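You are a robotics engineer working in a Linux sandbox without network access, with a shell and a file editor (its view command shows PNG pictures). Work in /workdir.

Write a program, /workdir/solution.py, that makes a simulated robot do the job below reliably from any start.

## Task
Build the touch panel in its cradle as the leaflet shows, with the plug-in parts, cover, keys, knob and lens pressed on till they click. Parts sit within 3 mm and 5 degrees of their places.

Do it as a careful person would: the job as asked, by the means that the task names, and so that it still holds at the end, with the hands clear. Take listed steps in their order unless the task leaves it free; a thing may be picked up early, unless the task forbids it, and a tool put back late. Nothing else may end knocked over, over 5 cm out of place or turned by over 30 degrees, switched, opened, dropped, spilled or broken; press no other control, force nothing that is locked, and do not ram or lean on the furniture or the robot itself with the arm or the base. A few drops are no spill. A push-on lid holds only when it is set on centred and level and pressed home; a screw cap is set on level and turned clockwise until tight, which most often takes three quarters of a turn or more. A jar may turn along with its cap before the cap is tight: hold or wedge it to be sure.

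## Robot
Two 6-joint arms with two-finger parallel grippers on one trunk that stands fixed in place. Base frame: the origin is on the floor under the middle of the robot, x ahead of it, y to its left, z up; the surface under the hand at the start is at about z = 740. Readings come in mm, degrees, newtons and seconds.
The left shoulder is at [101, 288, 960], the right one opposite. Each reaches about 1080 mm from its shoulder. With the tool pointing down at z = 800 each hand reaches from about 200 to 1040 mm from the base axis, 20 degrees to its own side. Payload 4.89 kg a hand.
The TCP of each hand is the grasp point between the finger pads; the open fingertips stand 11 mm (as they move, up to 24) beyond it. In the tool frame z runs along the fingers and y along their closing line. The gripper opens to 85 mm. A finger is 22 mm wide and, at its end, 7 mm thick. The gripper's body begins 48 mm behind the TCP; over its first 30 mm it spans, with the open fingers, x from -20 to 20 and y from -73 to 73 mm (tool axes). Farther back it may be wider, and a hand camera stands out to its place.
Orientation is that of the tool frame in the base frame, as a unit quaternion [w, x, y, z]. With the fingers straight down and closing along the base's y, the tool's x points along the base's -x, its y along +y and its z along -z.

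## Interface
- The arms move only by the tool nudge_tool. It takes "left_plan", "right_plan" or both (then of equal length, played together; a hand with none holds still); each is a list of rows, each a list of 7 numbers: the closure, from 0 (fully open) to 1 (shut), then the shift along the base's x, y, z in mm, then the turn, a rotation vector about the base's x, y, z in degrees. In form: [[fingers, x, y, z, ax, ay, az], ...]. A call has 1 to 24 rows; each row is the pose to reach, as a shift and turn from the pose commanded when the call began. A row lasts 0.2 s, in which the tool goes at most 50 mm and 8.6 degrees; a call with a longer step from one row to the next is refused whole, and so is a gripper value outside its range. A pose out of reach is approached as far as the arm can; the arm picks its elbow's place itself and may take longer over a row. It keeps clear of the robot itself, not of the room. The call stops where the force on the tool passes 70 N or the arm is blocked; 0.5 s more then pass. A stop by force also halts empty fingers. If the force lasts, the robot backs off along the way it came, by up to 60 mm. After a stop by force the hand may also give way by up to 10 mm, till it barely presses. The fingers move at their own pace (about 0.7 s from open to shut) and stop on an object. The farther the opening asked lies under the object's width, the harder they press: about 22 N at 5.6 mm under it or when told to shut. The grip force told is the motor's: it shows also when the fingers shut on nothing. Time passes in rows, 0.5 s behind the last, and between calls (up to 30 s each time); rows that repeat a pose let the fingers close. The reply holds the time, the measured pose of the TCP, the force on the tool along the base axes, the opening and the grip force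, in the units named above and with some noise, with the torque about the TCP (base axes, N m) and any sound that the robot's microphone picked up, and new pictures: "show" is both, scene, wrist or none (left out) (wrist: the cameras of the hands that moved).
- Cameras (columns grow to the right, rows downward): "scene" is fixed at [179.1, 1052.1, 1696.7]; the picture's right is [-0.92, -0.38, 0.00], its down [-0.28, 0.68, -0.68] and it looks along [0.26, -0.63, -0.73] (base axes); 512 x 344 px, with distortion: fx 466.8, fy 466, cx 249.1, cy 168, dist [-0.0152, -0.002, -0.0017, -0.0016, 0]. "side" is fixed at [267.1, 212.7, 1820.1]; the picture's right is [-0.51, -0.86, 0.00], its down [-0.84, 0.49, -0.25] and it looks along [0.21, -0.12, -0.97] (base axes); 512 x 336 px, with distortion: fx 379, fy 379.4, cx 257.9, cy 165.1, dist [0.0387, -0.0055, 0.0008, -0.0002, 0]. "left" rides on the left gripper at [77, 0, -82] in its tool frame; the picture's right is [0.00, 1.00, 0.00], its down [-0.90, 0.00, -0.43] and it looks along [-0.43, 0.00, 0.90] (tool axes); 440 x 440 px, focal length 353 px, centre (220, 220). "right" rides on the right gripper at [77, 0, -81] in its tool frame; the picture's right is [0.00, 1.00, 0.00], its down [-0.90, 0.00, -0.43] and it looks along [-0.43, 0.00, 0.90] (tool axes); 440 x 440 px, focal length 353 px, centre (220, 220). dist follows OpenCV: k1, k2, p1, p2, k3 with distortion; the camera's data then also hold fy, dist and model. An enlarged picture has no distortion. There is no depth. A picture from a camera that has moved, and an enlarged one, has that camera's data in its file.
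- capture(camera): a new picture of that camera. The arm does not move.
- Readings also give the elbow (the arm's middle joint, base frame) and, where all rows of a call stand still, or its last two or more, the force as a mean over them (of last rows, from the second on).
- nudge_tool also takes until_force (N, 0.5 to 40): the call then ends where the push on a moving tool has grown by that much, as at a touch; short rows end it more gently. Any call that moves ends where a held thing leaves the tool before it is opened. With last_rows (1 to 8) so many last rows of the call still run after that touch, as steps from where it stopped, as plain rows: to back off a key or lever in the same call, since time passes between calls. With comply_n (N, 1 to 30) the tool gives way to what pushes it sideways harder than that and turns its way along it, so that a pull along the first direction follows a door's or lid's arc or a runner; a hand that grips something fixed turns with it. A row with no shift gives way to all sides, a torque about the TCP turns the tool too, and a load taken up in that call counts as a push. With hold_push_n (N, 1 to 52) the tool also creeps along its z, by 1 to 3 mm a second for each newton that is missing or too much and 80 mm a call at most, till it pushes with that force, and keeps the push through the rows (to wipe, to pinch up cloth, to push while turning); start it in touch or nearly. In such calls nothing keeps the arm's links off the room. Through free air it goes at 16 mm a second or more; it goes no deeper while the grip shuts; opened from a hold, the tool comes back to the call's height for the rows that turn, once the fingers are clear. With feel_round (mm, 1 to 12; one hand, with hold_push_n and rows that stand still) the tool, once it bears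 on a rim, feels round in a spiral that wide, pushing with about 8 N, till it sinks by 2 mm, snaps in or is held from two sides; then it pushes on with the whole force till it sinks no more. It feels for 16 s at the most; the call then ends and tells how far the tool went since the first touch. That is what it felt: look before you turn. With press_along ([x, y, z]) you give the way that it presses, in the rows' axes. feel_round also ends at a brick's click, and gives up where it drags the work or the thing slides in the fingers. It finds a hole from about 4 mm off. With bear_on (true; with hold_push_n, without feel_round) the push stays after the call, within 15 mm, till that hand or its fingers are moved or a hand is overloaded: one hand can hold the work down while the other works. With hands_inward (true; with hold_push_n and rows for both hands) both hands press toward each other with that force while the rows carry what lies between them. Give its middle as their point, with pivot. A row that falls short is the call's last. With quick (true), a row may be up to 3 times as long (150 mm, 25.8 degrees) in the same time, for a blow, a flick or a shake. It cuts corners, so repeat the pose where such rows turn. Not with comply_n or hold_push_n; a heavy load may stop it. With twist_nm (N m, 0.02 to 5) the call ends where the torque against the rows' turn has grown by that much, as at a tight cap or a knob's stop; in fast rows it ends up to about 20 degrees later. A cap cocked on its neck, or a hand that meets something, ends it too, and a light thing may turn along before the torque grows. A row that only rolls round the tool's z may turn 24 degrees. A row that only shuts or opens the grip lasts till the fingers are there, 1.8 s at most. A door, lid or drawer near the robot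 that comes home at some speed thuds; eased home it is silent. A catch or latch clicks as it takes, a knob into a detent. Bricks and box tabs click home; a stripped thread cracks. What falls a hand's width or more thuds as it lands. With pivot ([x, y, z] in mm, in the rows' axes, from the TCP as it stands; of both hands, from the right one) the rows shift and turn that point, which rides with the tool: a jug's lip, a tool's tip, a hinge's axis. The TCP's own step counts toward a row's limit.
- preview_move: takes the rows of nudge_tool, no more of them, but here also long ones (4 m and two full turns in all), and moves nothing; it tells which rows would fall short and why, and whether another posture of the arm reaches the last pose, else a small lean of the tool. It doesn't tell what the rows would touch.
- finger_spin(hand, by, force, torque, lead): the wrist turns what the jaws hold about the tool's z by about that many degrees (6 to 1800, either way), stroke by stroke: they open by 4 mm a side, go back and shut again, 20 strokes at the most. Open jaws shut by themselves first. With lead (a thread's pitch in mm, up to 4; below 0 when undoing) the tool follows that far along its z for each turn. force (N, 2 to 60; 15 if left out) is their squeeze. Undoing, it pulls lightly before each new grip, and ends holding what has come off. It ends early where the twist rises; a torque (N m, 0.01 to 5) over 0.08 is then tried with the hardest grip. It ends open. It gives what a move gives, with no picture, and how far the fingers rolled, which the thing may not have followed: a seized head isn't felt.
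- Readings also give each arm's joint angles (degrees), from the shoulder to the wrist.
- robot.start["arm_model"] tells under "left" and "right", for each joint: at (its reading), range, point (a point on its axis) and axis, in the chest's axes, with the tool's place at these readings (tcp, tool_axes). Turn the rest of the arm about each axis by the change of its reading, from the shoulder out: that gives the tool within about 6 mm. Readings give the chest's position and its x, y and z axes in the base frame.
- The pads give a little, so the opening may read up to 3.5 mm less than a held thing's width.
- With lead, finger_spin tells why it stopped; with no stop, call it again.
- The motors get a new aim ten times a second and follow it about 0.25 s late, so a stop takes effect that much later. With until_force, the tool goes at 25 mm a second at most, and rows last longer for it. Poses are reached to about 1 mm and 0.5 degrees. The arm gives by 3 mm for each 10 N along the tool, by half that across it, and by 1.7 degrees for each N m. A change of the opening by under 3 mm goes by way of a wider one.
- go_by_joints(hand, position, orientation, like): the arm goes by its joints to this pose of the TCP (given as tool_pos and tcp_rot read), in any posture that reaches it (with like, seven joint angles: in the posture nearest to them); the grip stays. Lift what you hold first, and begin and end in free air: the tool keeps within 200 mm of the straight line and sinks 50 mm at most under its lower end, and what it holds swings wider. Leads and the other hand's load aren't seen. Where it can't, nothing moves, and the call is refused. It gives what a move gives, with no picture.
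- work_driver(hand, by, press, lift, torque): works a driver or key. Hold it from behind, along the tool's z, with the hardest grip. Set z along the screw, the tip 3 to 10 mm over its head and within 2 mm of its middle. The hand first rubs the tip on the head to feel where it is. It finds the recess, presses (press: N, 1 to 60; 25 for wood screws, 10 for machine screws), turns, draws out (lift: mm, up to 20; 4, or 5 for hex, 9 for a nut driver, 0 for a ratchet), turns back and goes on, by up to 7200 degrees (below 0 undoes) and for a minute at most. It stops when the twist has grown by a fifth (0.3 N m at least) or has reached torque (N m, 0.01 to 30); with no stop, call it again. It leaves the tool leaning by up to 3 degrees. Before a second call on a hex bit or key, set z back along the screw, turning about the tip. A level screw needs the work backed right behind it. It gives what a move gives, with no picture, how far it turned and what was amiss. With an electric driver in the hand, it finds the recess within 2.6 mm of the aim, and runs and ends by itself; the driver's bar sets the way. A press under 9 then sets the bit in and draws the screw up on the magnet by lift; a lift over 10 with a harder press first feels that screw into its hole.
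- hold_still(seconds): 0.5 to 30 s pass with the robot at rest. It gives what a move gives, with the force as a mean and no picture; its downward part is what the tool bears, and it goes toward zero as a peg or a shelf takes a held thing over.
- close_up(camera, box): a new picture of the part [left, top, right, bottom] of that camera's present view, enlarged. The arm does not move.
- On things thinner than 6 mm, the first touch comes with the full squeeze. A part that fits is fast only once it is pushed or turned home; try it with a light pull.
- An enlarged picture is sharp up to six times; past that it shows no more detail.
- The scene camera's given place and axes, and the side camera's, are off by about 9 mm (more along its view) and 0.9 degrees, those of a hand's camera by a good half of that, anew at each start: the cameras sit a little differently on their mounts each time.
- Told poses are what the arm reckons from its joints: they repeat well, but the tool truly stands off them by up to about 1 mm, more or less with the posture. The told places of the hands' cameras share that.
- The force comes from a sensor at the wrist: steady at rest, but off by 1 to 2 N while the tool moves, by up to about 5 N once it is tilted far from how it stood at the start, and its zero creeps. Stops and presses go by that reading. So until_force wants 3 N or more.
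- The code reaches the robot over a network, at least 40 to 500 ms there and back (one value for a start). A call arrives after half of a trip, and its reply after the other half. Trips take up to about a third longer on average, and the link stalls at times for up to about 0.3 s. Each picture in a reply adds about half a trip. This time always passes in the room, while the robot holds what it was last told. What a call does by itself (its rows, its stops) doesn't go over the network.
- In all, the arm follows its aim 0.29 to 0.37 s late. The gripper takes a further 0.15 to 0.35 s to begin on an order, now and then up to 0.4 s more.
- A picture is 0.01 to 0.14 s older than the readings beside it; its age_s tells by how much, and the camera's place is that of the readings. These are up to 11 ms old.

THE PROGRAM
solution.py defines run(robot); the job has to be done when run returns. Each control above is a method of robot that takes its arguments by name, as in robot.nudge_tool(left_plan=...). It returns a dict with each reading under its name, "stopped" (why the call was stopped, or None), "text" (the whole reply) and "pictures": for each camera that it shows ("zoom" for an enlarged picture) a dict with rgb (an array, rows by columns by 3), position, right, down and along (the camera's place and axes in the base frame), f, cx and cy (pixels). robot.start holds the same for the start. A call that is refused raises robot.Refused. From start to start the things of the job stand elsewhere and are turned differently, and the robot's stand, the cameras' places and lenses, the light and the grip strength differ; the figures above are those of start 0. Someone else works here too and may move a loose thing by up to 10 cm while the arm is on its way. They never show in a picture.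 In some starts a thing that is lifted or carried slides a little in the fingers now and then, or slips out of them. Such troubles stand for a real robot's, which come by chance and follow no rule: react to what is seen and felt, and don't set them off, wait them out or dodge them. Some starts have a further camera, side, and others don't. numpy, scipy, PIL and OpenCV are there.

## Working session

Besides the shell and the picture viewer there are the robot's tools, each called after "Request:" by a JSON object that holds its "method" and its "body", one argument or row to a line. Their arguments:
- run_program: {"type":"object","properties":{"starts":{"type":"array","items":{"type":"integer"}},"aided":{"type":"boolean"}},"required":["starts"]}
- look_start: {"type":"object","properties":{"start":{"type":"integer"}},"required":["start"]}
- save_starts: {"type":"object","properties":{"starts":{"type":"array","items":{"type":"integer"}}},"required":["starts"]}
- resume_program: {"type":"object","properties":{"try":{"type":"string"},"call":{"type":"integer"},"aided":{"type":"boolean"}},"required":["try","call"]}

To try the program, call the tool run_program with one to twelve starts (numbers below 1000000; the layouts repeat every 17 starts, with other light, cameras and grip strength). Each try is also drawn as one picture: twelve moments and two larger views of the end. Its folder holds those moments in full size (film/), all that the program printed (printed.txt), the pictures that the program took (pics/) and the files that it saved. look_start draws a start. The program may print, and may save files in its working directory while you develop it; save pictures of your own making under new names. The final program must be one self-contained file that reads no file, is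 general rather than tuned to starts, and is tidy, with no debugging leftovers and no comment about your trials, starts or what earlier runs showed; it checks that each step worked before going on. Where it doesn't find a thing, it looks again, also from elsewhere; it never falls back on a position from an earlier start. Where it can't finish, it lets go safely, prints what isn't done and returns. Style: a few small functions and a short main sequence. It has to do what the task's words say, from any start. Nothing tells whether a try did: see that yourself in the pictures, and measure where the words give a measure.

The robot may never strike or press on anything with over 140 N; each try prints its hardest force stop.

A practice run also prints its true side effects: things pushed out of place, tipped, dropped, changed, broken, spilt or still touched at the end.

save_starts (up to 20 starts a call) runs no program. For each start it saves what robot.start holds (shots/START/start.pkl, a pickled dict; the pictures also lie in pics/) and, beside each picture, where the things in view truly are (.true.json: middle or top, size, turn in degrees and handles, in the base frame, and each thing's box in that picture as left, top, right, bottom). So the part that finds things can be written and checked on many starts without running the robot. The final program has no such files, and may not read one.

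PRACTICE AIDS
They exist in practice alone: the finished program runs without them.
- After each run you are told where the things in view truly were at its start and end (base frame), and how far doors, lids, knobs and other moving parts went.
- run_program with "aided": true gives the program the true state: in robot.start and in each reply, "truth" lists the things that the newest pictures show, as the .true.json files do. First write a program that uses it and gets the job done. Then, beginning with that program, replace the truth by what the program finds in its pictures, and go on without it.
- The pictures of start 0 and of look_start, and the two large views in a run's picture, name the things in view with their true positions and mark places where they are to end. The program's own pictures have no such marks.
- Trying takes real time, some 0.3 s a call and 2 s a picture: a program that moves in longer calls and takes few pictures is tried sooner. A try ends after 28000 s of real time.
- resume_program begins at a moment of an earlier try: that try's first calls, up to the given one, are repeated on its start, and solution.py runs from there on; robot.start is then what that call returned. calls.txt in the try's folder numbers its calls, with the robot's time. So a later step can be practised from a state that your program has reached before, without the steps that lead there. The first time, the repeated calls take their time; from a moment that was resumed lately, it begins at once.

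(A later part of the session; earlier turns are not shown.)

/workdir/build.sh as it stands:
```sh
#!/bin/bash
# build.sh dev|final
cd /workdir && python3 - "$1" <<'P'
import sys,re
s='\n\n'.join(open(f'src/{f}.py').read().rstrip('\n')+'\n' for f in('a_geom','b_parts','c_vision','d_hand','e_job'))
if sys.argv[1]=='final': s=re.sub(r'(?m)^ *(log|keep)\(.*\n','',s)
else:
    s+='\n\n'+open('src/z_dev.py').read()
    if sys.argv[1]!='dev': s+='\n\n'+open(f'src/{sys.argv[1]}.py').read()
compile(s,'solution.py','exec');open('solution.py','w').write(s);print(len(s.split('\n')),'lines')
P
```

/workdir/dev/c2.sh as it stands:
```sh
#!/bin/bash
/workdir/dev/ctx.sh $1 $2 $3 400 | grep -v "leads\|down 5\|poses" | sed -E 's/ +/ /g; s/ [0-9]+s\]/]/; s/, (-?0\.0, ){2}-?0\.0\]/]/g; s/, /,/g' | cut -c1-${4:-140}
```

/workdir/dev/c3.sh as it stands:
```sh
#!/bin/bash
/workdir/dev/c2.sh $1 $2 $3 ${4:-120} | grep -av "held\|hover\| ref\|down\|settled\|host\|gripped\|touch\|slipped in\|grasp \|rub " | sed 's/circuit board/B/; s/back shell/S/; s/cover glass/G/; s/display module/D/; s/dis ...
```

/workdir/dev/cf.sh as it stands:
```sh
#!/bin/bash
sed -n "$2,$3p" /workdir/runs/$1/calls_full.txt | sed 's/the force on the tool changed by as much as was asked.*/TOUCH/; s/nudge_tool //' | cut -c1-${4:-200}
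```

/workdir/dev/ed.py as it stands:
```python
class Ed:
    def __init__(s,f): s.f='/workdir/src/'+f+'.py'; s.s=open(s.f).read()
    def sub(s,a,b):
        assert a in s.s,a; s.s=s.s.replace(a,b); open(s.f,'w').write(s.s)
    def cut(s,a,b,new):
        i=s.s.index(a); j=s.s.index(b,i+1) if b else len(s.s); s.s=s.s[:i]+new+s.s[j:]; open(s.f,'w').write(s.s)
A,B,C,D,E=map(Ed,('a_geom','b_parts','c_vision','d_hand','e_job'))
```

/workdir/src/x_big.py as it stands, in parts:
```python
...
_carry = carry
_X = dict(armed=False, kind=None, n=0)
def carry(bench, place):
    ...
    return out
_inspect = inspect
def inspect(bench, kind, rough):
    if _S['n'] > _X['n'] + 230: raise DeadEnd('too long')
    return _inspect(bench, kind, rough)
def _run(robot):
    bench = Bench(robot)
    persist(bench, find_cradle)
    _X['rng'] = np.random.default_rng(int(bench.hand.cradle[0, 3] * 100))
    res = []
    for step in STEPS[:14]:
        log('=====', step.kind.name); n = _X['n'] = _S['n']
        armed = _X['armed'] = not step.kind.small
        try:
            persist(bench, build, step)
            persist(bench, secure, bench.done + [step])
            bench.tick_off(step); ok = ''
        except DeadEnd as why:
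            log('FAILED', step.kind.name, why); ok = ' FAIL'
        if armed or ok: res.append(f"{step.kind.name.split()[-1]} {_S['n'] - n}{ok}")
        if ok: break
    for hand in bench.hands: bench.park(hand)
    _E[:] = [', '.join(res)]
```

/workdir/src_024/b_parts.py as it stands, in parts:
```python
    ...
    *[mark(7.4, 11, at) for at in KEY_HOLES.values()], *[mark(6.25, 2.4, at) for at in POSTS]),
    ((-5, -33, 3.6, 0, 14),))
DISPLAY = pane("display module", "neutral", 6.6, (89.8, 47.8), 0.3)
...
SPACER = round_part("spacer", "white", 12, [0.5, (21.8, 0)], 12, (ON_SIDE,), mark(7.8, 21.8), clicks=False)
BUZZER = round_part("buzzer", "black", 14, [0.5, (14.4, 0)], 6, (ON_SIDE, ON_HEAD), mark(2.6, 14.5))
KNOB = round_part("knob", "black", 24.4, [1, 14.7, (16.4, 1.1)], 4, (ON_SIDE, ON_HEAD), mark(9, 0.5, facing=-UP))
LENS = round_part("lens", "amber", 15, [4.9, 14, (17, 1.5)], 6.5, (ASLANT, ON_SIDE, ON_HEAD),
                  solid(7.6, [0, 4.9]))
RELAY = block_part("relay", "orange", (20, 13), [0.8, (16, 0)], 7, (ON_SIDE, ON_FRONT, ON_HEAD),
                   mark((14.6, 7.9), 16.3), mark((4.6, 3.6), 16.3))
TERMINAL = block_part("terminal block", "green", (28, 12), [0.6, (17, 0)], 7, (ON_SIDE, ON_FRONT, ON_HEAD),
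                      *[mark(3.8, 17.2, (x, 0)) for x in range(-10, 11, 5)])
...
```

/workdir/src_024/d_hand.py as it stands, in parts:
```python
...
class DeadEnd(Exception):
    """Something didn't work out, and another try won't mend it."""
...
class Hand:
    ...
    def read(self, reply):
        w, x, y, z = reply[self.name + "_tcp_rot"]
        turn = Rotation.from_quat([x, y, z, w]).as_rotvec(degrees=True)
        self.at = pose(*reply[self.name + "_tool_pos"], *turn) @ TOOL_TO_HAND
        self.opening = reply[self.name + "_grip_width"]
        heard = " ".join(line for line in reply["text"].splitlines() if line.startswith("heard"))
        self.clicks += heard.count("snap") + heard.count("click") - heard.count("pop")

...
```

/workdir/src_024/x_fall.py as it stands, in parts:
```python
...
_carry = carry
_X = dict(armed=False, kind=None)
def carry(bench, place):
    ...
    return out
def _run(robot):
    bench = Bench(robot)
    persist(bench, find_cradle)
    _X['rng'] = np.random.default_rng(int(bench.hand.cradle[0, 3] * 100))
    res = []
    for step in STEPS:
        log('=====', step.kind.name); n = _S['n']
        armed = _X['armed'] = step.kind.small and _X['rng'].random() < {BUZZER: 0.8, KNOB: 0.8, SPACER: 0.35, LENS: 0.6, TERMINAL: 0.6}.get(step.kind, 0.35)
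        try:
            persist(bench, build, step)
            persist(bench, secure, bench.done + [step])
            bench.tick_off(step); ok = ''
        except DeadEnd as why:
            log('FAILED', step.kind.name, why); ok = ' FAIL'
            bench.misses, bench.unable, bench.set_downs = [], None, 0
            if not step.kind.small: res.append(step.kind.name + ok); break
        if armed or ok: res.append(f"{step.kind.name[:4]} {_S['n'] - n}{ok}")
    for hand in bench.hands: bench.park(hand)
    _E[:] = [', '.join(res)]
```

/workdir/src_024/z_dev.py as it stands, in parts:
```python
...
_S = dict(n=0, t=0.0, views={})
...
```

Request:
{"method": "run_program", "body": {
  "starts": [3,0,2,5,9,15,13,6],
  "aided": true
}}

```text
start 3: the program ran to its end; ended at 1425 s after 807 calls; force stops 0; side effects: none; picture: runs/026_start3/film.png
truly, at the start (base frame, mm): back shell middle [603.0, 231.0, 761.0], turned -102.0 degrees; circuit board middle [444.0, 253.0, 747.0], turned -87.0 degrees; spacer middle [637.0, 22.0, 751.0], turned -20.0 degrees; spacer middle [397.0, 24.0, 751.0], turned -1.0 degrees; spacer middle [372.0, 76.0, 751.0], turned 146.0 degrees; spacer middle [278.0, -239.0, 751.0], turned 146.0 degrees; display carrier middle [435.0, -236.0, 746.0], turned -95.0 degrees; display module middle [549.0, 433.0, 748.0], turned 0.0 degrees; cover glass middle [478.0, -437.0, 746.0], turned -12.0 degrees; relay middle [450.0, 447.0, 748.0], turned 51.0 degrees; relay middle [361.0, -44.0, 748.0], turned -118.0 degrees; terminal block middle [297.0, 66.0, 748.0], turned -120.0 degrees; buzzer middle [377.0, -126.0, 747.0], turned -135.0 degrees; front cover middle [578.0, -247.0, 768.0], turned 81.0 degrees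; green key cap middle [687.0, -451.0, 748.0], turned 127.0 degrees; yellow key cap middle [330.0, -395.0, 748.0], turned -91.0 degrees
truly, at the end (base frame, mm): back shell middle [510.0, 0.0, 771.0], turned -90.0 degrees; circuit board middle [511.0, 0.0, 767.0], turned -90.0 degrees; spacer middle [552.0, 73.0, 773.0], turned 40.0 degrees; spacer middle [553.0, -72.0, 773.0], turned -35.0 degrees; spacer middle [468.0, -72.0, 773.0], turned 160.0 degrees; display carrier middle [510.0, 1.0, 790.0], turned -90.0 degrees; display module middle [524.0, 12.0, 790.0], turned -90.0 degrees; cover glass middle [524.0, 12.0, 795.0], turned 90.0 degrees; relay middle [530.0, 44.0, 770.0], turned -90.0 degrees; relay middle [492.0, 45.0, 770.0], turned -90.0 degrees; terminal block middle [491.0, -45.0, 770.0], turned -90.0 degrees; buzzer middle [529.0, -46.0, 769.0], turned -104.0 degrees; front cover middle [510.0, 0.0, 786.0], turned -90.0 degrees; green key cap middle [687.0, -451.0, 748.0], turned 127.0 degrees; yellow key cap middle [330.0, -395.0, 748.0], turned -91.0 degrees; blue key cap middle [362.0, -88.0, 748.0], turned -41.0 degrees
eld [([-0.1, -0.1, 0.1, -0.0, -0.1, 0.1], 0.89), ([-0.1, -0.1, 0.1, -0.0, -0.1, 0.1], 0.89)]
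[797 1407s] host [ 0.19 -0.13  0.01  0.    0.    0.05] 0.8 163
[798 1408s] settled [-0.1  -0.01 43.56 -0.19 -0.33 -0.06]
[800 1415s]    >> heard: snap
[800 1415s] down 5 [ 0.3  -0.21  0.26  0.04  0.13  0.05] 1
[806 1421s] CHECK front cover [ 0.21 -0.28  0.99  0.03  0.14  0.15] 0.87 0.85
[807 1425s] real 1422 cpu 245
================================================================================================================================================================================================================================================================================================================================================================================================================================================================================================================================================================================================================================================================================================================================================================================================================================================================================================================================================================================================================================================================================================================================================================================================================================================================================================================================================================================================================================================================================================================================================================================================================================================================================================================================================================================================================================================================================================================================================================================================================================================================================
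shell 57, board 106, carrier 67, module 64, glass 98, cover 117
[807] real 1422 cpu 245

start 0: the program ran to its end; ended at 1421 s after 766 calls; force stops 0; side effects: none; picture: runs/026_start0/film.png
truly, at the start (base frame, mm): back shell middle [631.0, 321.0, 761.0], turned -94.0 degrees; circuit board middle [440.0, 458.0, 747.0], turned -168.0 degrees; spacer middle [660.0, 136.0, 751.0], turned -57.0 degrees; spacer middle [408.0, 201.0, 751.0], turned 101.0 degrees; spacer middle [526.0, 268.0, 751.0], turned 121.0 degrees; spacer middle [351.0, 249.0, 751.0], turned 116.0 degrees; display carrier middle [503.0, -107.0, 746.0], turned 89.0 degrees; display module middle [673.0, 490.0, 748.0], turned -12.0 degrees; cover glass middle [565.0, -329.0, 748.0], turned 32.0 degrees; relay middle [333.0, 429.0, 748.0], turned 86.0 degrees; relay middle [454.0, 268.0, 748.0], turned 173.0 degrees; terminal block middle [342.0, -185.0, 748.0], turned 98.0 degrees; buzzer middle [508.0, 331.0, 747.0], turned -95.0 degrees; front cover middle [644.0, -150.0, 768.0], turned -89.0 degrees; green key cap middle [404.0, 47.0, 748.0], turned -8.0 degrees; yellow key cap middle [475.0, -226.0, 748.0], turned -93.0 degrees
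truly, at the end (base frame, mm): back shell middle [560.0, 100.0, 771.0], turned -90.0 degrees; circuit board middle [560.0, 99.0, 767.0], turned -90.0 degrees; spacer middle [603.0, 28.0, 773.0], turned -57.0 degrees; spacer middle [602.0, 172.0, 773.0], turned 178.0 degrees; display carrier middle [560.0, 100.0, 790.0], turned -90.0 degrees; display module middle [574.0, 111.0, 790.0], turned -90.0 degrees; cover glass middle [574.0, 112.0, 795.0], turned 90.0 degrees; relay middle [541.0, 143.0, 770.0], turned 90.0 degrees; relay middle [579.0, 144.0, 770.0], turned 91.0 degrees; terminal block middle [541.0, 53.0, 770.0], turned 90.0 degrees; buzzer middle [579.0, 54.0, 769.0], turned -95.0 degrees; front cover middle [560.0, 100.0, 786.0], turned -90.0 degrees; green key cap middle [404.0, 47.0, 748.0], turned -8.0 degrees; yellow key cap middle [475.0, -226.0, 748.0], turned -93.0 degrees; blue key cap middle [366.0, 144.0, 748.0], turned -141.0 degrees; red key cap middle [370.0, -301.0, 748.0], turned 21.0 degrees
)]
[754 1399s] held [([-0.6, -0.3, 0.0, -0.3, 0.6, 0.1], 0.87), ([-0.5, -0.3, 0.0, -0.3, 0.6, 0.1], 0.87)]
[754 1399s] host [-0.  0.  0. -0. -0. -0.] 0.0 0
[757 1403s] settled [ 0.33  0.19 43.97 -0.12  0.24 -0.01]
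[759 1410s]    >> heard: snap
[759 1410s] down 5 [ 0.13 -0.21  0.37  0.04 -0.08  0.07] 1
[765 1416s] CHECK front cover [-0.16 -0.29  0.52  0.03 -0.06  0.04] 0.88 0.84
[766 1421s] real 1401 cpu 237
================================================================================================================================================================================================================================================================================================================================================================================================================================================================================================================================================================================================================================================================================================================================================================================================================================================================================================================================================================================================================================================================================================================================================================================================================================================================================================================================================================================================================================================================================================================================================================================================================================================================================================================================================================================================================================================================================================================================================================================================================================================================================
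shell 55, board 75, carrier 83, module 63, glass 101, cover 108
[766] real 1401 cpu 237

start 2: the program ran to its end; ended at 1343 s after 781 calls; force stops 0; side effects: none; picture: runs/026_start2/film.png
truly, at the start (base frame, mm): back shell middle [759.0, 278.0, 761.0], turned 92.0 degrees; circuit board middle [585.0, 271.0, 747.0], turned 79.0 degrees; spacer middle [581.0, 406.0, 751.0], turned 9.0 degrees; spacer middle [674.0, 190.0, 751.0], turned 166.0 degrees; spacer middle [787.0, 22.0, 751.0], turned 98.0 degrees; spacer middle [572.0, 126.0, 751.0], turned -64.0 degrees; display carrier middle [582.0, -224.0, 746.0], turned -95.0 degrees; display module middle [727.0, 447.0, 751.0], turned -6.0 degrees; cover glass middle [689.0, -348.0, 749.0], turned -1.0 degrees; relay middle [734.0, -80.0, 748.0], turned 173.0 degrees; relay middle [620.0, -91.0, 748.0], turned 14.0 degrees; terminal block middle [774.0, -60.0, 748.0], turned 124.0 degrees; buzzer middle [543.0, -14.0, 747.0], turned -134.0 degrees; front cover middle [731.0, -209.0, 768.0], turned -97.0 degrees; green key cap middle [477.0, 8.0, 748.0], turned 130.0 degrees; yellow key cap middle [441.0, -245.0, 748.0], turned 119.0 degrees
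truly, at the end (base frame, mm): back shell middle [660.0, 50.0, 771.0], turned 90.0 degrees; circuit board middle [660.0, 51.0, 767.0], turned -90.0 degrees; spacer middle [702.0, 122.0, 773.0], turned 124.0 degrees; spacer middle [618.0, -22.0, 773.0], turned 98.0 degrees; display carrier middle [660.0, 50.0, 790.0], turned -90.0 degrees; display module middle [674.0, 62.0, 790.0], turned -90.0 degrees; cover glass middle [673.0, 62.0, 795.0], turned 90.0 degrees; relay middle [679.0, 95.0, 770.0], turned -90.0 degrees; relay middle [641.0, 95.0, 770.0], turned -90.0 degrees; terminal block middle [641.0, 5.0, 770.0], turned -90.0 degrees; buzzer middle [679.0, 5.0, 769.0], turned -164.0 degrees; front cover middle [660.0, 50.0, 786.0], turned -90.0 degrees; green key cap middle [477.0, 8.0, 748.0], turned 130.0 degrees; yellow key cap middle [441.0, -245.0, 748.0], turned 119.0 degrees; blue key cap middle [529.0, -382.0, 748.0], turned -147.0 degrees; red key cap middle [536.0, 91.0, 748.0], turned -9.0 degrees
.4, 0.0, 0.3, 0.2, 0.3, 0.3], 0.9)]
[767 1319s] host [ 0.04  0.25 -0.    0.   -0.    0.05] 0.96 80
[771 1324s] settled [-0.81 -0.46 43.91 -0.17 -0.04  0.34]
[773 1331s] down 5 [-0.21  0.44  1.51 -0.05  0.19  0.22] 0
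[774 1333s]    >> heard: snap
[774 1333s] down 8 [-0.11 -0.16  0.41 -0.05  0.19  0.22] 1
[780 1339s] CHECK front cover [-0.63  0.44  0.64  0.09  0.24  0.29] 0.93 0.92
[781 1343s] real 1341 cpu 222
================================================================================================================================================================================================================================================================================================================================================================================================================================================================================================================================================================================================================================================================================================================================================================================================================================================================================================================================================================================================================================================================================================================================================================================================================================================================================================================================================================================================================================================================================================================================================================================================================================================================================================================================================================================================================================================================================================================================================================================================================================================================================
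shell 64, board 74, carrier 64, module 74, glass 98, cover 57
[781] real 1341 cpu 222

start 5: the program ran to its end; ended at 1515 s after 710 calls; force stops 0; side effects: none; picture: runs/026_start5/film.png
truly, at the start (base frame, mm): back shell middle [760.0, 283.0, 761.0], turned -95.0 degrees; circuit board middle [630.0, 285.0, 747.0], turned -90.0 degrees; spacer middle [538.0, 121.0, 751.0], turned -84.0 degrees; spacer middle [496.0, 212.0, 751.0], turned 27.0 degrees; spacer middle [507.0, 345.0, 751.0], turned 147.0 degrees; spacer middle [668.0, -311.0, 751.0], turned 130.0 degrees; display carrier middle [616.0, -159.0, 746.0], turned -91.0 degrees; display module middle [747.0, 444.0, 751.0], turned -6.0 degrees; cover glass middle [745.0, -387.0, 747.0], turned 24.0 degrees; relay middle [474.0, -102.0, 748.0], turned 117.0 degrees; relay middle [531.0, 44.0, 748.0], turned 95.0 degrees; terminal block middle [838.0, 154.0, 748.0], turned -148.0 degrees; buzzer middle [534.0, 218.0, 747.0], turned 144.0 degrees; front cover middle [846.0, -250.0, 768.0], turned -178.0 degrees; green key cap middle [543.0, 169.0, 748.0], turned -173.0 degrees; yellow key cap middle [507.0, -305.0, 748.0], turned -103.0 degrees
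truly, at the end (base frame, mm): back shell middle [710.0, 50.0, 771.0], turned -90.0 degrees; circuit board middle [711.0, 50.0, 767.0], turned -90.0 degrees; spacer middle [753.0, 122.0, 773.0], turned -84.0 degrees; spacer middle [669.0, 122.0, 773.0], turned 87.0 degrees; spacer middle [668.0, -22.0, 773.0], turned 103.0 degrees; spacer middle [752.0, -22.0, 773.0], turned 130.0 degrees; display carrier middle [710.0, 50.0, 790.0], turned -90.0 degrees; display module middle [724.0, 62.0, 790.0], turned -90.0 degrees; cover glass middle [724.0, 62.0, 795.0], turned 90.0 degrees; relay middle [692.0, 94.0, 770.0], turned -91.0 degrees; relay middle [730.0, 94.0, 770.0], turned 90.0 degrees; terminal block middle [692.0, 4.0, 770.0], turned 90.0 degrees; buzzer middle [730.0, 4.0, 769.0], turned 146.0 degrees; front cover middle [710.0, 50.0, 786.0], turned -90.0 degrees; green key cap middle [543.0, 169.0, 748.0], turned -173.0 degrees; yellow key cap middle [507.0, -305.0, 748.0], turned -103.0 degrees
held [([0.0, -0.2, -0.6, -0.1, 0.1, -0.0], 0.88), ([0.0, -0.2, -0.6, -0.2, 0.1, -0.0], 0.89)]
[697 1487s] host [ 0.01  0.18  0.    0.    0.   -0.17] 0.64 141
[701 1494s] settled [-0.16  0.73 43.88  0.2  -0.03 -0.24]
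[703 1501s]    >> heard: snap
[703 1501s] down 5 [-0.66  0.33  0.18  0.2  -0.15 -0.13] 1
[709 1509s] CHECK front cover [-0.5   0.1   0.68 -0.09  0.08 -0.2 ] 0.91 0.9
[710 1514s] real 1413 cpu 209
================================================================================================================================================================================================================================================================================================================================================================================================================================================================================================================================================================================================================================================================================================================================================================================================================================================================================================================================================================================================================================================================================================================================================================================================================================================================================================================================================================================================================================================================================================================================================================================================================================================================================================================================================================================================================================================================================================================================================================================================================================================================================
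shell 54, board 115, carrier 65, module 63, glass 71, cover 56
[710] real 1413 cpu 209

start 9: the program ran to its end; ended at 1212 s after 686 calls; force stops 0; side effects: none; picture: runs/026_start9/film.png
truly, at the start (base frame, mm): back shell middle [672.0, 389.0, 761.0], turned -94.0 degrees; circuit board middle [537.0, 387.0, 747.0], turned -88.0 degrees; spacer middle [408.0, 284.0, 751.0], turned 148.0 degrees; spacer middle [412.0, 179.0, 751.0], turned 146.0 degrees; spacer middle [591.0, -33.0, 751.0], turned -19.0 degrees; spacer middle [461.0, 179.0, 751.0], turned -119.0 degrees; display carrier middle [518.0, -89.0, 746.0], turned -91.0 degrees; display module middle [681.0, 553.0, 751.0], turned -3.0 degrees; cover glass middle [715.0, -280.0, 746.0], turned 11.0 degrees; relay middle [453.0, 329.0, 748.0], turned -75.0 degrees; relay middle [489.0, 139.0, 748.0], turned -168.0 degrees; terminal block middle [393.0, 346.0, 748.0], turned 171.0 degrees; buzzer middle [560.0, -276.0, 747.0], turned -176.0 degrees; front cover middle [689.0, -74.0, 768.0], turned -94.0 degrees; green key cap middle [552.0, -318.0, 748.0], turned 82.0 degrees; yellow key cap middle [579.0, -217.0, 748.0], turned 103.0 degrees
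truly, at the end (base frame, mm): back shell middle [610.0, 150.0, 771.0], turned -90.0 degrees; circuit board middle [610.0, 151.0, 767.0], turned -90.0 degrees; display carrier middle [610.0, 150.0, 790.0], turned -90.0 degrees; display module middle [624.0, 162.0, 790.0], turned -90.0 degrees; cover glass middle [624.0, 162.0, 795.0], turned 90.0 degrees; relay middle [591.0, 195.0, 770.0], turned -90.0 degrees; relay middle [629.0, 195.0, 770.0], turned 90.0 degrees; terminal block middle [591.0, 105.0, 770.0], turned 90.0 degrees; front cover middle [610.0, 150.0, 786.0], turned -90.0 degrees; green key cap middle [552.0, -318.0, 748.0], turned 82.0 degrees; yellow key cap middle [579.0, -217.0, 748.0], turned 103.0 degrees; blue key cap middle [483.0, -290.0, 748.0], turned -171.0 degrees; red key cap middle [464.0, 76.0, 748.0], turned 84.0 degrees; rotary knob middle [404.0, 112.0, 748.0], turned -98.0 degrees; lamp lens middle [448.0, 528.0, 749.0], turned 83.0 degrees
 1194s] held [([0.1, 0.0, 0.1, 0.2, -0.2, 0.0], 0.91), ([0.1, 0.0, 0.1, 0.2, -0.2, 0.0], 0.91)]
[676 1194s] host [-0.35 -0.05 -0.    0.   -0.   -0.1 ] 0.8 174
[677 1195s] settled [ 0.33 -0.08 43.99  0.3   0.04  0.05]
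[679 1202s]    >> heard: snap
[679 1202s] down 5 [-0.07 -0.38  0.69  0.41  0.04  0.05] 1
[685 1208s] CHECK front cover [-0.11 -0.04  1.05  0.08 -0.09 -0.02] 0.92 0.9
[686 1212s] real 1205 cpu 194
================================================================================================================================================================================================================================================================================================================================================================================================================================================================================================================================================================================================================================================================================================================================================================================================================================================================================================================================================================================================================================================================================================================================================================================================================================================================================================================================================================================================================================================================================================================================================================================================================================================================================================================================================================================================================================================================================================================================================================================================================================================================================
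shell 53, board 52, carrier 62, module 88, glass 95, cover 52
[686] real 1205 cpu 194

start 15: the program ran to its end; ended at 1958 s after 990 calls; force stops 0; side effects: none; picture: runs/026_start15/film.png
truly, at the start (base frame, mm): back shell middle [633.0, 405.0, 761.0], turned -80.0 degrees; circuit board middle [465.0, 386.0, 747.0], turned -90.0 degrees; spacer middle [707.0, 85.0, 751.0], turned -35.0 degrees; spacer middle [665.0, 155.0, 751.0], turned 126.0 degrees; spacer middle [452.0, 176.0, 751.0], turned -138.0 degrees; spacer middle [364.0, 274.0, 751.0], turned 143.0 degrees; display carrier middle [410.0, -315.0, 746.0], turned -65.0 degrees; display module middle [539.0, 581.0, 748.0], turned 13.0 degrees; cover glass middle [677.0, -284.0, 746.0], turned 6.0 degrees; relay middle [485.0, 517.0, 748.0], turned 102.0 degrees; relay middle [464.0, 1.0, 748.0], turned 159.0 degrees; terminal block middle [396.0, 165.0, 748.0], turned 64.0 degrees; buzzer middle [403.0, 35.0, 747.0], turned -99.0 degrees; front cover middle [633.0, -67.0, 768.0], turned 21.0 degrees; green key cap middle [423.0, -59.0, 748.0], turned 140.0 degrees; yellow key cap middle [438.0, 63.0, 748.0], turned 164.0 degrees
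truly, at the end (base frame, mm): back shell middle [560.0, 150.0, 771.0], turned -90.0 degrees; circuit board middle [560.0, 150.0, 767.0], turned -90.0 degrees; spacer middle [518.0, 78.0, 773.0], turned -138.0 degrees; spacer middle [603.0, 78.0, 773.0], turned 153.0 degrees; display carrier middle [560.0, 150.0, 790.0], turned -90.0 degrees; display module middle [574.0, 162.0, 790.0], turned -90.0 degrees; cover glass middle [575.0, 162.0, 795.0], turned 90.0 degrees; relay middle [541.0, 194.0, 770.0], turned 90.0 degrees; terminal block middle [542.0, 104.0, 770.0], turned 90.0 degrees; buzzer middle [580.0, 104.0, 769.0], turned -69.0 degrees; front cover middle [560.0, 150.0, 786.0], turned -90.0 degrees; green key cap middle [411.0, -65.0, 748.0], turned -161.0 degrees; yellow key cap middle [438.0, 63.0, 748.0], turned 164.0 degrees; blue key cap middle [354.0, 229.0, 748.0], turned -172.0 degrees; red key cap middle [415.0, -117.0, 748.0], turned -19.0 degrees; rotary knob middle [418.0, 225.0, 748.0], turned -24.0 degrees
held [([-0.2, 0.0, -0.0, 0.0, 0.2, -0.1], 0.82), ([-0.2, 0.0, -0.0, 0.0, 0.2, -0.1], 0.82)]
[976 1930s] host [ 0.1   0.03 -0.   -0.   -0.    0.01] 0.77 205
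[980 1936s] settled [ 0.55 -0.18 44.32 -0.42 -0.4   0.27]
[982 1943s]    >> heard: snap
[982 1943s] down 5 [ 0.35  0.42  0.32 -0.42 -0.29  0.16] 1
[988 1950s] CHECK front cover [ 0.32  0.27  0.72 -0.09 -0.04  0.36] 0.86 0.84
[990 1958s] real 1849 cpu 361
================================================================================================================================================================================================================================================================================================================================================================================================================================================================================================================================================================================================================================================================================================================================================================================================================================================================================================================================================================================================================================================================================================================================================================================================================================================================================================================================================================================================================================================================================================================================================================================================================================================================================================================================================================================================================================================================================================================================================================================================================================================================================
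shell 78, board 59, carrier 249, module 67, glass 152, cover 55
[990] real 1849 cpu 361

start 13: the program ran to its end; ended at 1681 s after 919 calls; force stops 0; side effects: none; picture: runs/026_start13/film.png
truly, at the start (base frame, mm): back shell middle [720.0, 335.0, 761.0], turned -90.0 degrees; circuit board middle [585.0, 364.0, 747.0], turned -96.0 degrees; spacer middle [436.0, 164.0, 751.0], turned 101.0 degrees; spacer middle [512.0, -99.0, 751.0], turned -156.0 degrees; spacer middle [523.0, 114.0, 751.0], turned -123.0 degrees; spacer middle [594.0, -313.0, 751.0], turned 156.0 degrees; display carrier middle [618.0, -144.0, 746.0], turned -96.0 degrees; display module middle [642.0, 508.0, 751.0], turned -7.0 degrees; cover glass middle [772.0, -303.0, 746.0], turned -23.0 degrees; relay middle [747.0, 462.0, 748.0], turned -95.0 degrees; relay middle [781.0, 94.0, 748.0], turned 31.0 degrees; terminal block middle [651.0, 221.0, 748.0], turned -18.0 degrees; buzzer middle [530.0, 64.0, 747.0], turned -142.0 degrees; front cover middle [786.0, -126.0, 768.0], turned 62.0 degrees; green key cap middle [451.0, 16.0, 748.0], turned 43.0 degrees; yellow key cap middle [530.0, 14.0, 748.0], turned 141.0 degrees
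truly, at the end (base frame, mm): back shell middle [660.0, 100.0, 771.0], turned -90.0 degrees; spacer middle [618.0, 172.0, 773.0], turned -156.0 degrees; spacer middle [618.0, 28.0, 773.0], turned -123.0 degrees; spacer middle [702.0, 28.0, 773.0], turned 155.0 degrees; display carrier middle [660.0, 100.0, 790.0], turned -90.0 degrees; display module middle [673.0, 112.0, 790.0], turned -90.0 degrees; cover glass middle [673.0, 112.0, 795.0], turned 90.0 degrees; relay middle [679.0, 144.0, 770.0], turned -90.0 degrees; relay middle [641.0, 144.0, 770.0], turned -90.0 degrees; buzzer middle [679.0, 54.0, 769.0], turned -142.0 degrees; front cover middle [660.0, 100.0, 786.0], turned -90.0 degrees; green key cap middle [451.0, 16.0, 748.0], turned 43.0 degrees; yellow key cap middle [530.0, 14.0, 748.0], turned 141.0 degrees; blue key cap middle [632.0, -367.0, 748.0], turned -52.0 degrees; red key cap middle [537.0, 172.0, 748.0], turned 17.0 degrees; rotary knob middle [485.0, 200.0, 748.0], turned -114.0 degrees
0.9)]
[906 1658s] held [([0.0, 0.3, -0.0, 0.1, 0.0, 0.2], 0.87), ([0.0, 0.3, -0.0, 0.1, 0.0, 0.2], 0.87)]
[906 1658s] host [ 0.  0.  0.  0. -0.  0.] 0.0 0
[910 1663s] settled [-0.31  0.49 44.47  0.25 -0.2  -0.19]
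[912 1670s]    >> heard: snap
[912 1670s] down 5 [-0.31 -0.21  0.27  0.25 -0.2  -0.19] 1
[918 1676s] CHECK front cover [-0.75 -0.2   0.57  0.11  0.22 -0.15] 0.92 0.88
[919 1681s] real 1692 cpu 317
================================================================================================================================================================================================================================================================================================================================================================================================================================================================================================================================================================================================================================================================================================================================================================================================================================================================================================================================================================================================================================================================================================================================================================================================================================================================================================================================================================================================================================================================================================================================================================================================================================================================================================================================================================================================================================================================================================================================================================================================================================================================================
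shell 83, board 127, carrier 105, module 97, glass 96, cover 134
[919] real 1692 cpu 317

start 6: the program ran to its end; ended at 1423 s after 718 calls; force stops 0; side effects: none; picture: runs/026_start6/film.png
truly, at the start (base frame, mm): back shell middle [723.0, 272.0, 761.0], turned -86.0 degrees; circuit board middle [558.0, 285.0, 747.0], turned -111.0 degrees; spacer middle [428.0, -35.0, 751.0], turned 85.0 degrees; spacer middle [506.0, 135.0, 751.0], turned 76.0 degrees; spacer middle [486.0, -75.0, 751.0], turned -28.0 degrees; spacer middle [731.0, -69.0, 751.0], turned -131.0 degrees; display carrier middle [530.0, -185.0, 746.0], turned -90.0 degrees; display module middle [643.0, 452.0, 751.0], turned 9.0 degrees; cover glass middle [605.0, -379.0, 747.0], turned 10.0 degrees; relay middle [455.0, 80.0, 748.0], turned 56.0 degrees; relay middle [464.0, 419.0, 748.0], turned -138.0 degrees; terminal block middle [442.0, 156.0, 748.0], turned 170.0 degrees; buzzer middle [417.0, 26.0, 747.0], turned 27.0 degrees; front cover middle [670.0, -185.0, 768.0], turned -90.0 degrees; green key cap middle [513.0, -322.0, 748.0], turned -85.0 degrees; yellow key cap middle [392.0, -279.0, 748.0], turned -166.0 degrees
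truly, at the end (base frame, mm): back shell middle [610.0, 50.0, 771.0], turned -90.0 degrees; circuit board middle [610.0, 51.0, 767.0], turned -90.0 degrees; spacer middle [568.0, 123.0, 773.0], turned 40.0 degrees; spacer middle [652.0, 122.0, 773.0], turned 76.0 degrees; spacer middle [652.0, -22.0, 773.0], turned 31.0 degrees; spacer middle [568.0, -21.0, 773.0], turned -131.0 degrees; display carrier middle [610.0, 51.0, 790.0], turned -90.0 degrees; display module middle [625.0, 63.0, 790.0], turned -90.0 degrees; cover glass middle [624.0, 63.0, 795.0], turned 90.0 degrees; relay middle [591.0, 95.0, 770.0], turned 90.0 degrees; relay middle [629.0, 95.0, 770.0], turned -90.0 degrees; buzzer middle [629.0, 5.0, 769.0], turned 75.0 degrees; front cover middle [610.0, 50.0, 786.0], turned -90.0 degrees; green key cap middle [513.0, -322.0, 748.0], turned -85.0 degrees; yellow key cap middle [392.0, -279.0, 748.0], turned -166.0 degrees; blue key cap middle [439.0, -342.0, 748.0], turned 11.0 degrees
 held [([-0.2, 0.9, -0.2, 0.9, -0.5, 0.4], 0.37), ([2.1, -0.5, -5.7, -0.6, -2.1, 0.1], 0.89)]
[705 1396s] host [-0.19  0.06 -0.    0.   -0.   -0.16] 0.58 171
[709 1402s] settled [-0.81  0.13 43.67 -0.16 -0.19 -0.  ]
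[711 1409s]    >> heard: snap
[711 1409s] down 5 [-0.51  0.23  0.37 -0.04  0.04 -0.  ] 1
[717 1417s] CHECK front cover [-0.95  0.31  0.59  0.14  0.11 -0.33] 0.93 0.91
[718 1422s] real 1325 cpu 203
================================================================================================================================================================================================================================================================================================================================================================================================================================================================================================================================================================================================================================================================================================================================================================================================================================================================================================================================================================================================================================================================================================================================================================================================================================================================================================================================================================================================================================================================================================================================================================================================================================================================================================================================================================================================================================================================================================================================================================================================================================================================================
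shell 51, board 62, carrier 59, module 64, glass 92, cover 82
[718] real 1325 cpu 203
```

```bash
cd /workdir; cp -r src src_026; rng(){ grep -a "=====" runs/$1/printed.txt | grep -a -A1 "$2" | sed -E 's/^\[([0-9]+).*/\1/' | grep -v = | tr '\n' ' '; }; for a in "026_start15 carrier" "026_start15 glass" "026_start13 front" "026_start3 front" "026_start13 board"; do set -- $a; r=($(rng $1 $2) 9999); echo "## $a"; dev/c3.sh $1 ${r[0]} ${r[1]} | sed -E 's/\[[0-9]+\] //g' | cut -c1-1900; done
```

```text
## 026_start15 carrier
CHECK spacer [-0.5 1. 1.14 0.03 -0.04 -0. ] 0.93 0.87 ===== Ca inspect Ca [(0.94,[409.9,-315.2])] DROP Ca 0.44 LOST Ca (494.2 -51.4 818.0 yaw -76.3 tilt 0.3) 26.1 inspect Ca [(0.86,[479.5,-102.3]),(0.32,[560.4,91.1])] study Ca 0.89 (479.9 -102.6 740.1 yaw -86.5 tilt 0.0) 0.3 truth [([479.0,-103.0,746.0],0)] SETBACK something is in the way of the fingers inspect Ca [(0.88,[479.9,-102.2])] study Ca 0.89 (479.7 -102.5 739.9 yaw -86.6 tilt 0.0) 0.2 truth [([479.0,-103.0,746.0],0)] SETBACK something is in the way of the fingers inspect Ca [(0.89,[480.1,-102.6])] study Ca 0.89 (479.8 -102.5 740.6 yaw -86.5 tilt 0.0) 0.8 truth [([479.0,-103.0,746.0],0)] SETBACK something is in the way of the fingers inspect Ca [(0.89,[479.8,-102.7])] study Ca 0.89 (479.8 -102.6 739.9 yaw -86.6 tilt 0.0) 0.1 truth [([479.0,-103.0,746.0],0)] SETBACK something is in the way of the fingers inspect Ca [(0.87,[480.2,-102.5])] study Ca 0.89 (479.8 -102.3 740.4 yaw -86.6 tilt 0.0) 0.6 truth [([479.0,-103.0,746.0],0)] SETBACK something is in the way of the fingers inspect Ca [(0.89,[479.9,-102.6])] study Ca 0.89 (479.8 -102.5 739.7 yaw -86.5 tilt 0.0) -0.1 truth [([479.0,-103.0,746.0],0)] SETBACK something is in the way of the fingers inspect Ca [(0.88,[479.6,-102.4])] study Ca 0.9 (479.8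 -102.6 739.9 yaw -86.6 tilt 0.0) 0.1 truth [([479.0,-103.0,746.0],0)] SETBACK something is in the way of the fingers inspect Ca [(0.88,[479.5,-102.7])] study Ca 0.9 (479.9 -102.6 739.9 yaw -86.6 tilt 0.0) 0.1 truth [([479.0,-103.0,746.0],0)] SETBACK something is in the way of the fingers inspect Ca [(0.88,[480.1,-102.3])] study Ca 0.9 (479.7 -102.5 739.6 yaw -86.6 tilt 0.0) -0.2 truth [([479.0,-103.0,746.0],0)] SETBACK something is in the way of the fingers inspect Ca [(0.89,[479.9,-102.3])] study Ca 0.9 (479.8 -102.6 739.7 yaw -86.7 tilt 0.0) -0.1 truth [([479.0,-103.0,746.0],0)] CHECK Ca [ 0.25 0.91 0.29 -0.21 0.2
## 026_start15 glass
CHECK D [-1.25 0.45 1.05 -0.02 0.05 0.17] 0.94 0.89 ===== G inspect G [(0.58,[678.9,-285.9])] study G 0.86 (677.1 -284.0 744.5 yaw 6.2 tilt 9.4) -0.1 truth [([677.0,-284.0,746.0],9)] DRAG G [ 14. -79. 0.] 2.51 inspect G [(0.82,[689.3,-355.1])] study G 0.82 (689.1 -353.9 740.4 yaw 6.8 tilt 0.0) 0.3 truth [([689.0,-354.0,741.0],0)] DROP G 0.79 LOST G (584.7 113.1 817.8 yaw 72.2 tilt 0.2) 65.9 study G 0.31 (573.5 163.0 791.2 yaw 89.8 tilt 0.0) 51.4 truth [([598.0,32.0,765.0],30)] search (584.7 113.1 770.1 yaw 72.2 tilt 0.0) inspect G [(0.33,[594.0,38.1])] study G 0.77 (598.3 32.9 763.5 yaw 87.6 tilt 29.7) -0.2 truth [([598.0,32.0,765.0],30)] inspect G [(0.79,[478.0,-37.1]),(0.07,[589.4,-65.5])] study G 0.71 (476.9 -36.8 739.4 yaw 149.9 tilt 0.0) -0.4 truth [([477.0,-37.0,741.0],0)] CHECK G [ 0.14 -0.7 0.26 0.09 -2.25 0.38] 0.56 0.56 ===== Co 
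## 026_start13 front
CHECK G [ 0.05 -1.04 -0.61 -0.39 0.31 -0.24] 0.83 0.83 ===== Co inspect Co [(0.91,[786.1,-127.0])] DROP Co 0.59 LOST Co (681.5 61.5 814.2 yaw -27.9 tilt 0.6) 15.9 study Co 0.46 (697.6 62.9 783.6 yaw -32.9 tilt 21.8) 12.2 truth [([729.0,42.0,798.0],22)] search (681.5 61.3 769.6 yaw -27.9 tilt 0.0) study Co 0.91 (720.3 48.1 772.2 yaw -32.8 tilt 22.4) 0.1 truth [([729.0,42.0,798.0],22)] LOST Co (720.2 48.1 819.6 yaw -32.8 tilt 22.6) 0.0 study Co 0.91 (727.3 50.9 771.4 yaw -29.0 tilt 21.9) 0.0 truth [([736.0,46.0,798.0],22)] inspect Co [(0.74,[636.8,-88.0])] study Co 0.94 (636.5 -85.6 745.3 yaw -29.3 tilt 3.5) 0.1 truth [([637.0,-87.0,773.0],3)] >> heard: snap CHECK Co [-0.75 -0.2 0.57 0.11 0.22 -0.15] 0.92 0.88 real 1692 cpu 317 
## 026_start3 front
CHECK G [ 0.2 0.93 -0.13 0.02 0.03 0.27] 0.69 0.69 ===== Co inspect Co [(0.86,[578.2,-247.1])] DROP Co 0.83 LOST Co (510.0 -0.2 815.4 yaw -60.4 tilt 0.4) 16.0 study Co 0.22 (519.1 -2.9 770.0 yaw -66.0 tilt 0.0) 29.9 truth [([539.0,-36.0,810.0],23)] search (509.9 -0.3 769.9 yaw -60.4 tilt 0.0) study Co 0.19 (497.6 -14.8 759.2 yaw -155.5 tilt 0.0) 19.2 truth [([539.0,-36.0,810.0],23)] study Co 0.89 (530.4 -29.3 785.1 yaw -66.2 tilt 23.0) 5.7 truth [([539.0,-36.0,810.0],23)] inspect Co [(0.84,[521.3,-179.9])] study Co 0.89 (521.4 -180.2 740.3 yaw 0.1 tilt 0.0) 0.4 truth [([521.0,-180.0,768.0],0)] >> heard: snap CHECK Co [ 0.21 -0.28 0.99 0.03 0.14 0.15] 0.87 0.85 real 1422 cpu 245 
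## 026_start13 board
CHECK S [ 0.38 0.01 0.16 -0.16 -0.01 0.02] 0.85 0.47 ===== B inspect B [(0.94,[584.9,363.8])] DROP B 0.59 LOST B (646.0 148.5 817.5 yaw -92.5 tilt 0.3) 46.0 study B 0.16 (655.8 161.6 768.3 yaw 92.4 tilt 12.4) 10.5 truth [([650.0,220.0,778.0],23)] search (646.0 148.5 769.7 yaw -92.5 tilt 0.0) inspect B [(0.25,[645.6,224.8])] study B 0.9 (648.0 218.6 771.2 yaw -82.8 tilt 22.8) -0.1 truth [([650.0,220.0,778.0],23)] inspect B [(0.96,[627.7,368.2])] study B 0.9 (627.9 368.5 739.5 yaw -90.0 tilt 0.0) -0.2 truth [([628.0,368.0,747.0],0)] SETBACK it doesn't lie there any more inspect B [(0.87,[575.9,313.1])] study B 0.91 (575.6 313.3 739.2 yaw -91.1 tilt 0.0) -0.5 truth [([576.0,313.0,747.0],0)] CHECK B [ 0.27 0.13 0.19 -0.06 -1.32 -0.08] 0.67 0.67 ===== buzzer 
```

```bash
cd /workdir; grep -a -A200 "DROP display carrier" runs/026_start15/printed.txt | grep -a "touch\|grasp\|hover" | sed -E 's/ +/ /g' | cut -c1-100 | head -33 | grep -v hover; n=$(grep -a -A20 "DROP display carrier" runs/026_start15/printed.txt | grep -a hover | head -1 | sed -E 's/^\[([0-9]+).*/\1/'); python3 dev/rv.py 4 300 026_start15 $((n-10))-$n; dev/cf.sh 026_start15 $n $((n+2)) | cut -c1-330
```

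```text
[501 921s] grasp left 0.35 (446.6 -99.6 767.7 yaw -86.5 tilt 0.0) (527.4 155.2 811.7 yaw -89.9 tilt 
[505 942s] touch [-0.7 0.6 -9.6 -0.3 -0.3 -0.3]
[522 966s] grasp left 3.35 (446.5 -99.5 767.7 yaw -86.6 tilt 0.0) (527.4 155.2 811.7 yaw -89.9 tilt 
[526 988s] touch [-0. 0.2 -9.1 -0.2 -0.3 -0.1]
[543 1011s] grasp left 6.35 (446.6 -99.5 767.7 yaw -86.5 tilt 0.0) (527.4 155.2 811.7 yaw -89.9 tilt
[547 1033s] touch [-0.2 -0.2 -8.9 0.1 -0.4 -0.3]
[564 1056s] grasp left 9.35 (446.5 -99.6 767.7 yaw -86.6 tilt 0.0) (527.4 155.2 811.7 yaw -89.9 tilt
[568 1078s] touch [-0.7 0.6 -9.3 -0.3 -0.3 0. ]
[585 1101s] grasp left 12.35 (446.6 -99.3 767.7 yaw -86.6 tilt 0.0) (527.4 155.2 811.7 yaw -89.9 til
[589 1122s] touch [-0.3 0.9 -9. -0.2 -0.3 -0.1]
[606 1145s] grasp left 15.35 (446.6 -99.5 767.7 yaw -86.5 tilt 0.0) (527.4 155.2 811.7 yaw -89.9 til
[610 1167s] touch [-0. 0.6 -9.3 -0.1 -0.2 -0.1]
[627 1189s] grasp left 18.35 (446.5 -99.6 767.7 yaw -86.6 tilt 0.0) (527.4 155.2 811.7 yaw -89.9 til
[631 1210s] touch [ 0.1 0.9 -9.1 -0.2 -0.3 -0.1]
[648 1233s] grasp left 21.35 (446.7 -99.6 767.7 yaw -86.6 tilt 0.0) (527.4 155.2 811.7 yaw -89.9 til
[652 1253s] touch [-0.1 0.7 -8.3 -0.2 -0.3 -0.1]
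[669 1276s] grasp left 24.35 (446.5 -99.5 767.7 yaw -86.6 tilt 0.0) (527.4 155.2 811.7 yaw -89.9 til
[673 1298s] touch [-0.1 0.3 -5.6 -0.2 -0.4 -0.3]
[690 1320s] grasp left 27.35 (446.6 -99.6 767.7 yaw -86.7 tilt 0.0) (527.4 155.2 811.7 yaw -89.9 til
[727 1396s] grasp left 0.74 (550.3 587.2 765.0 yaw 13.1 tilt 10.3) (574.6 151.0 807.2 yaw -90.3 tilt
[731 1414s] touch [ 0.2 0.2 0.7 0.3 -0.1 -0.3]
[757 1449s] grasp left 0.7 (560.1 463.9 760.4 yaw -6.3 tilt 0.0) (574.6 151.0 807.2 yaw -90.3 tilt 0
504 938.8 capture  0  {'camera': 'left'} -> ['taken']
505 942.5 left 12 [0.72, 0.0, 0.0, -44.81, -0.0, -0.0, 0.0] {'until_force': 4} -> [447.3, -100.2, 777.3] [0.2, -0.2, 0.7] 24.6 0.1 ["stopped in row 11 (left hand): TOUCH
506 943.6 left 1 [0.72, 0.0, 0.0, 1.0, -0.0, -0.0, 0.0] {} -> [447.1, -100.1, 778.7] [0.7, 0.1, 0.8] 24.6 0.1 []
```

View /workdir/view/s.png

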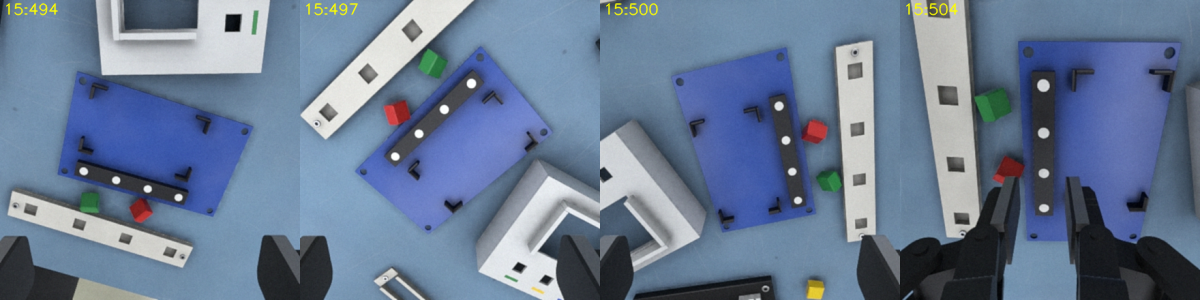

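```bash
cd /workdir; python3 - <<'P'
exec(open('dev/ed.py').read())
B.sub("((-5, -33, 3.6, 0, 14),))","tuple((x, -33, 3.6, 0, 14) for x in (-5, 11, -21)))")
s=open('src/x_fall.py').read()
s=s.replace("_X = dict(armed=False, kind=None)","_X = dict(armed=False, kind=None, n=0)").replace("; n = _S['n']\n","; n = _X['n'] = _S['n']\n")
s=s.replace("def _run(robot):","""_inspect = inspect
def inspect(bench, kind, rough):
    if _S['n'] > _X['n'] + 250: raise DeadEnd('too long')
    return _inspect(bench, kind, rough)
def _run(robot):""")
s=s.replace("{BUZZER: 0.8, KNOB: 0.8, SPACER: 0.35, LENS: 0.6, TERMINAL: 0.6}.get(step.kind, 0.35)","{BUZZER: 0.5, KNOB: 0.7, SPACER: 0.3, LENS: 0.5, TERMINAL: 0.6, RELAY: 0.4}.get(step.kind, 0.25)")
open('src/x_fall.py','w').write(s)
P
./build.sh x_fall
```

```text
1672 lines
```

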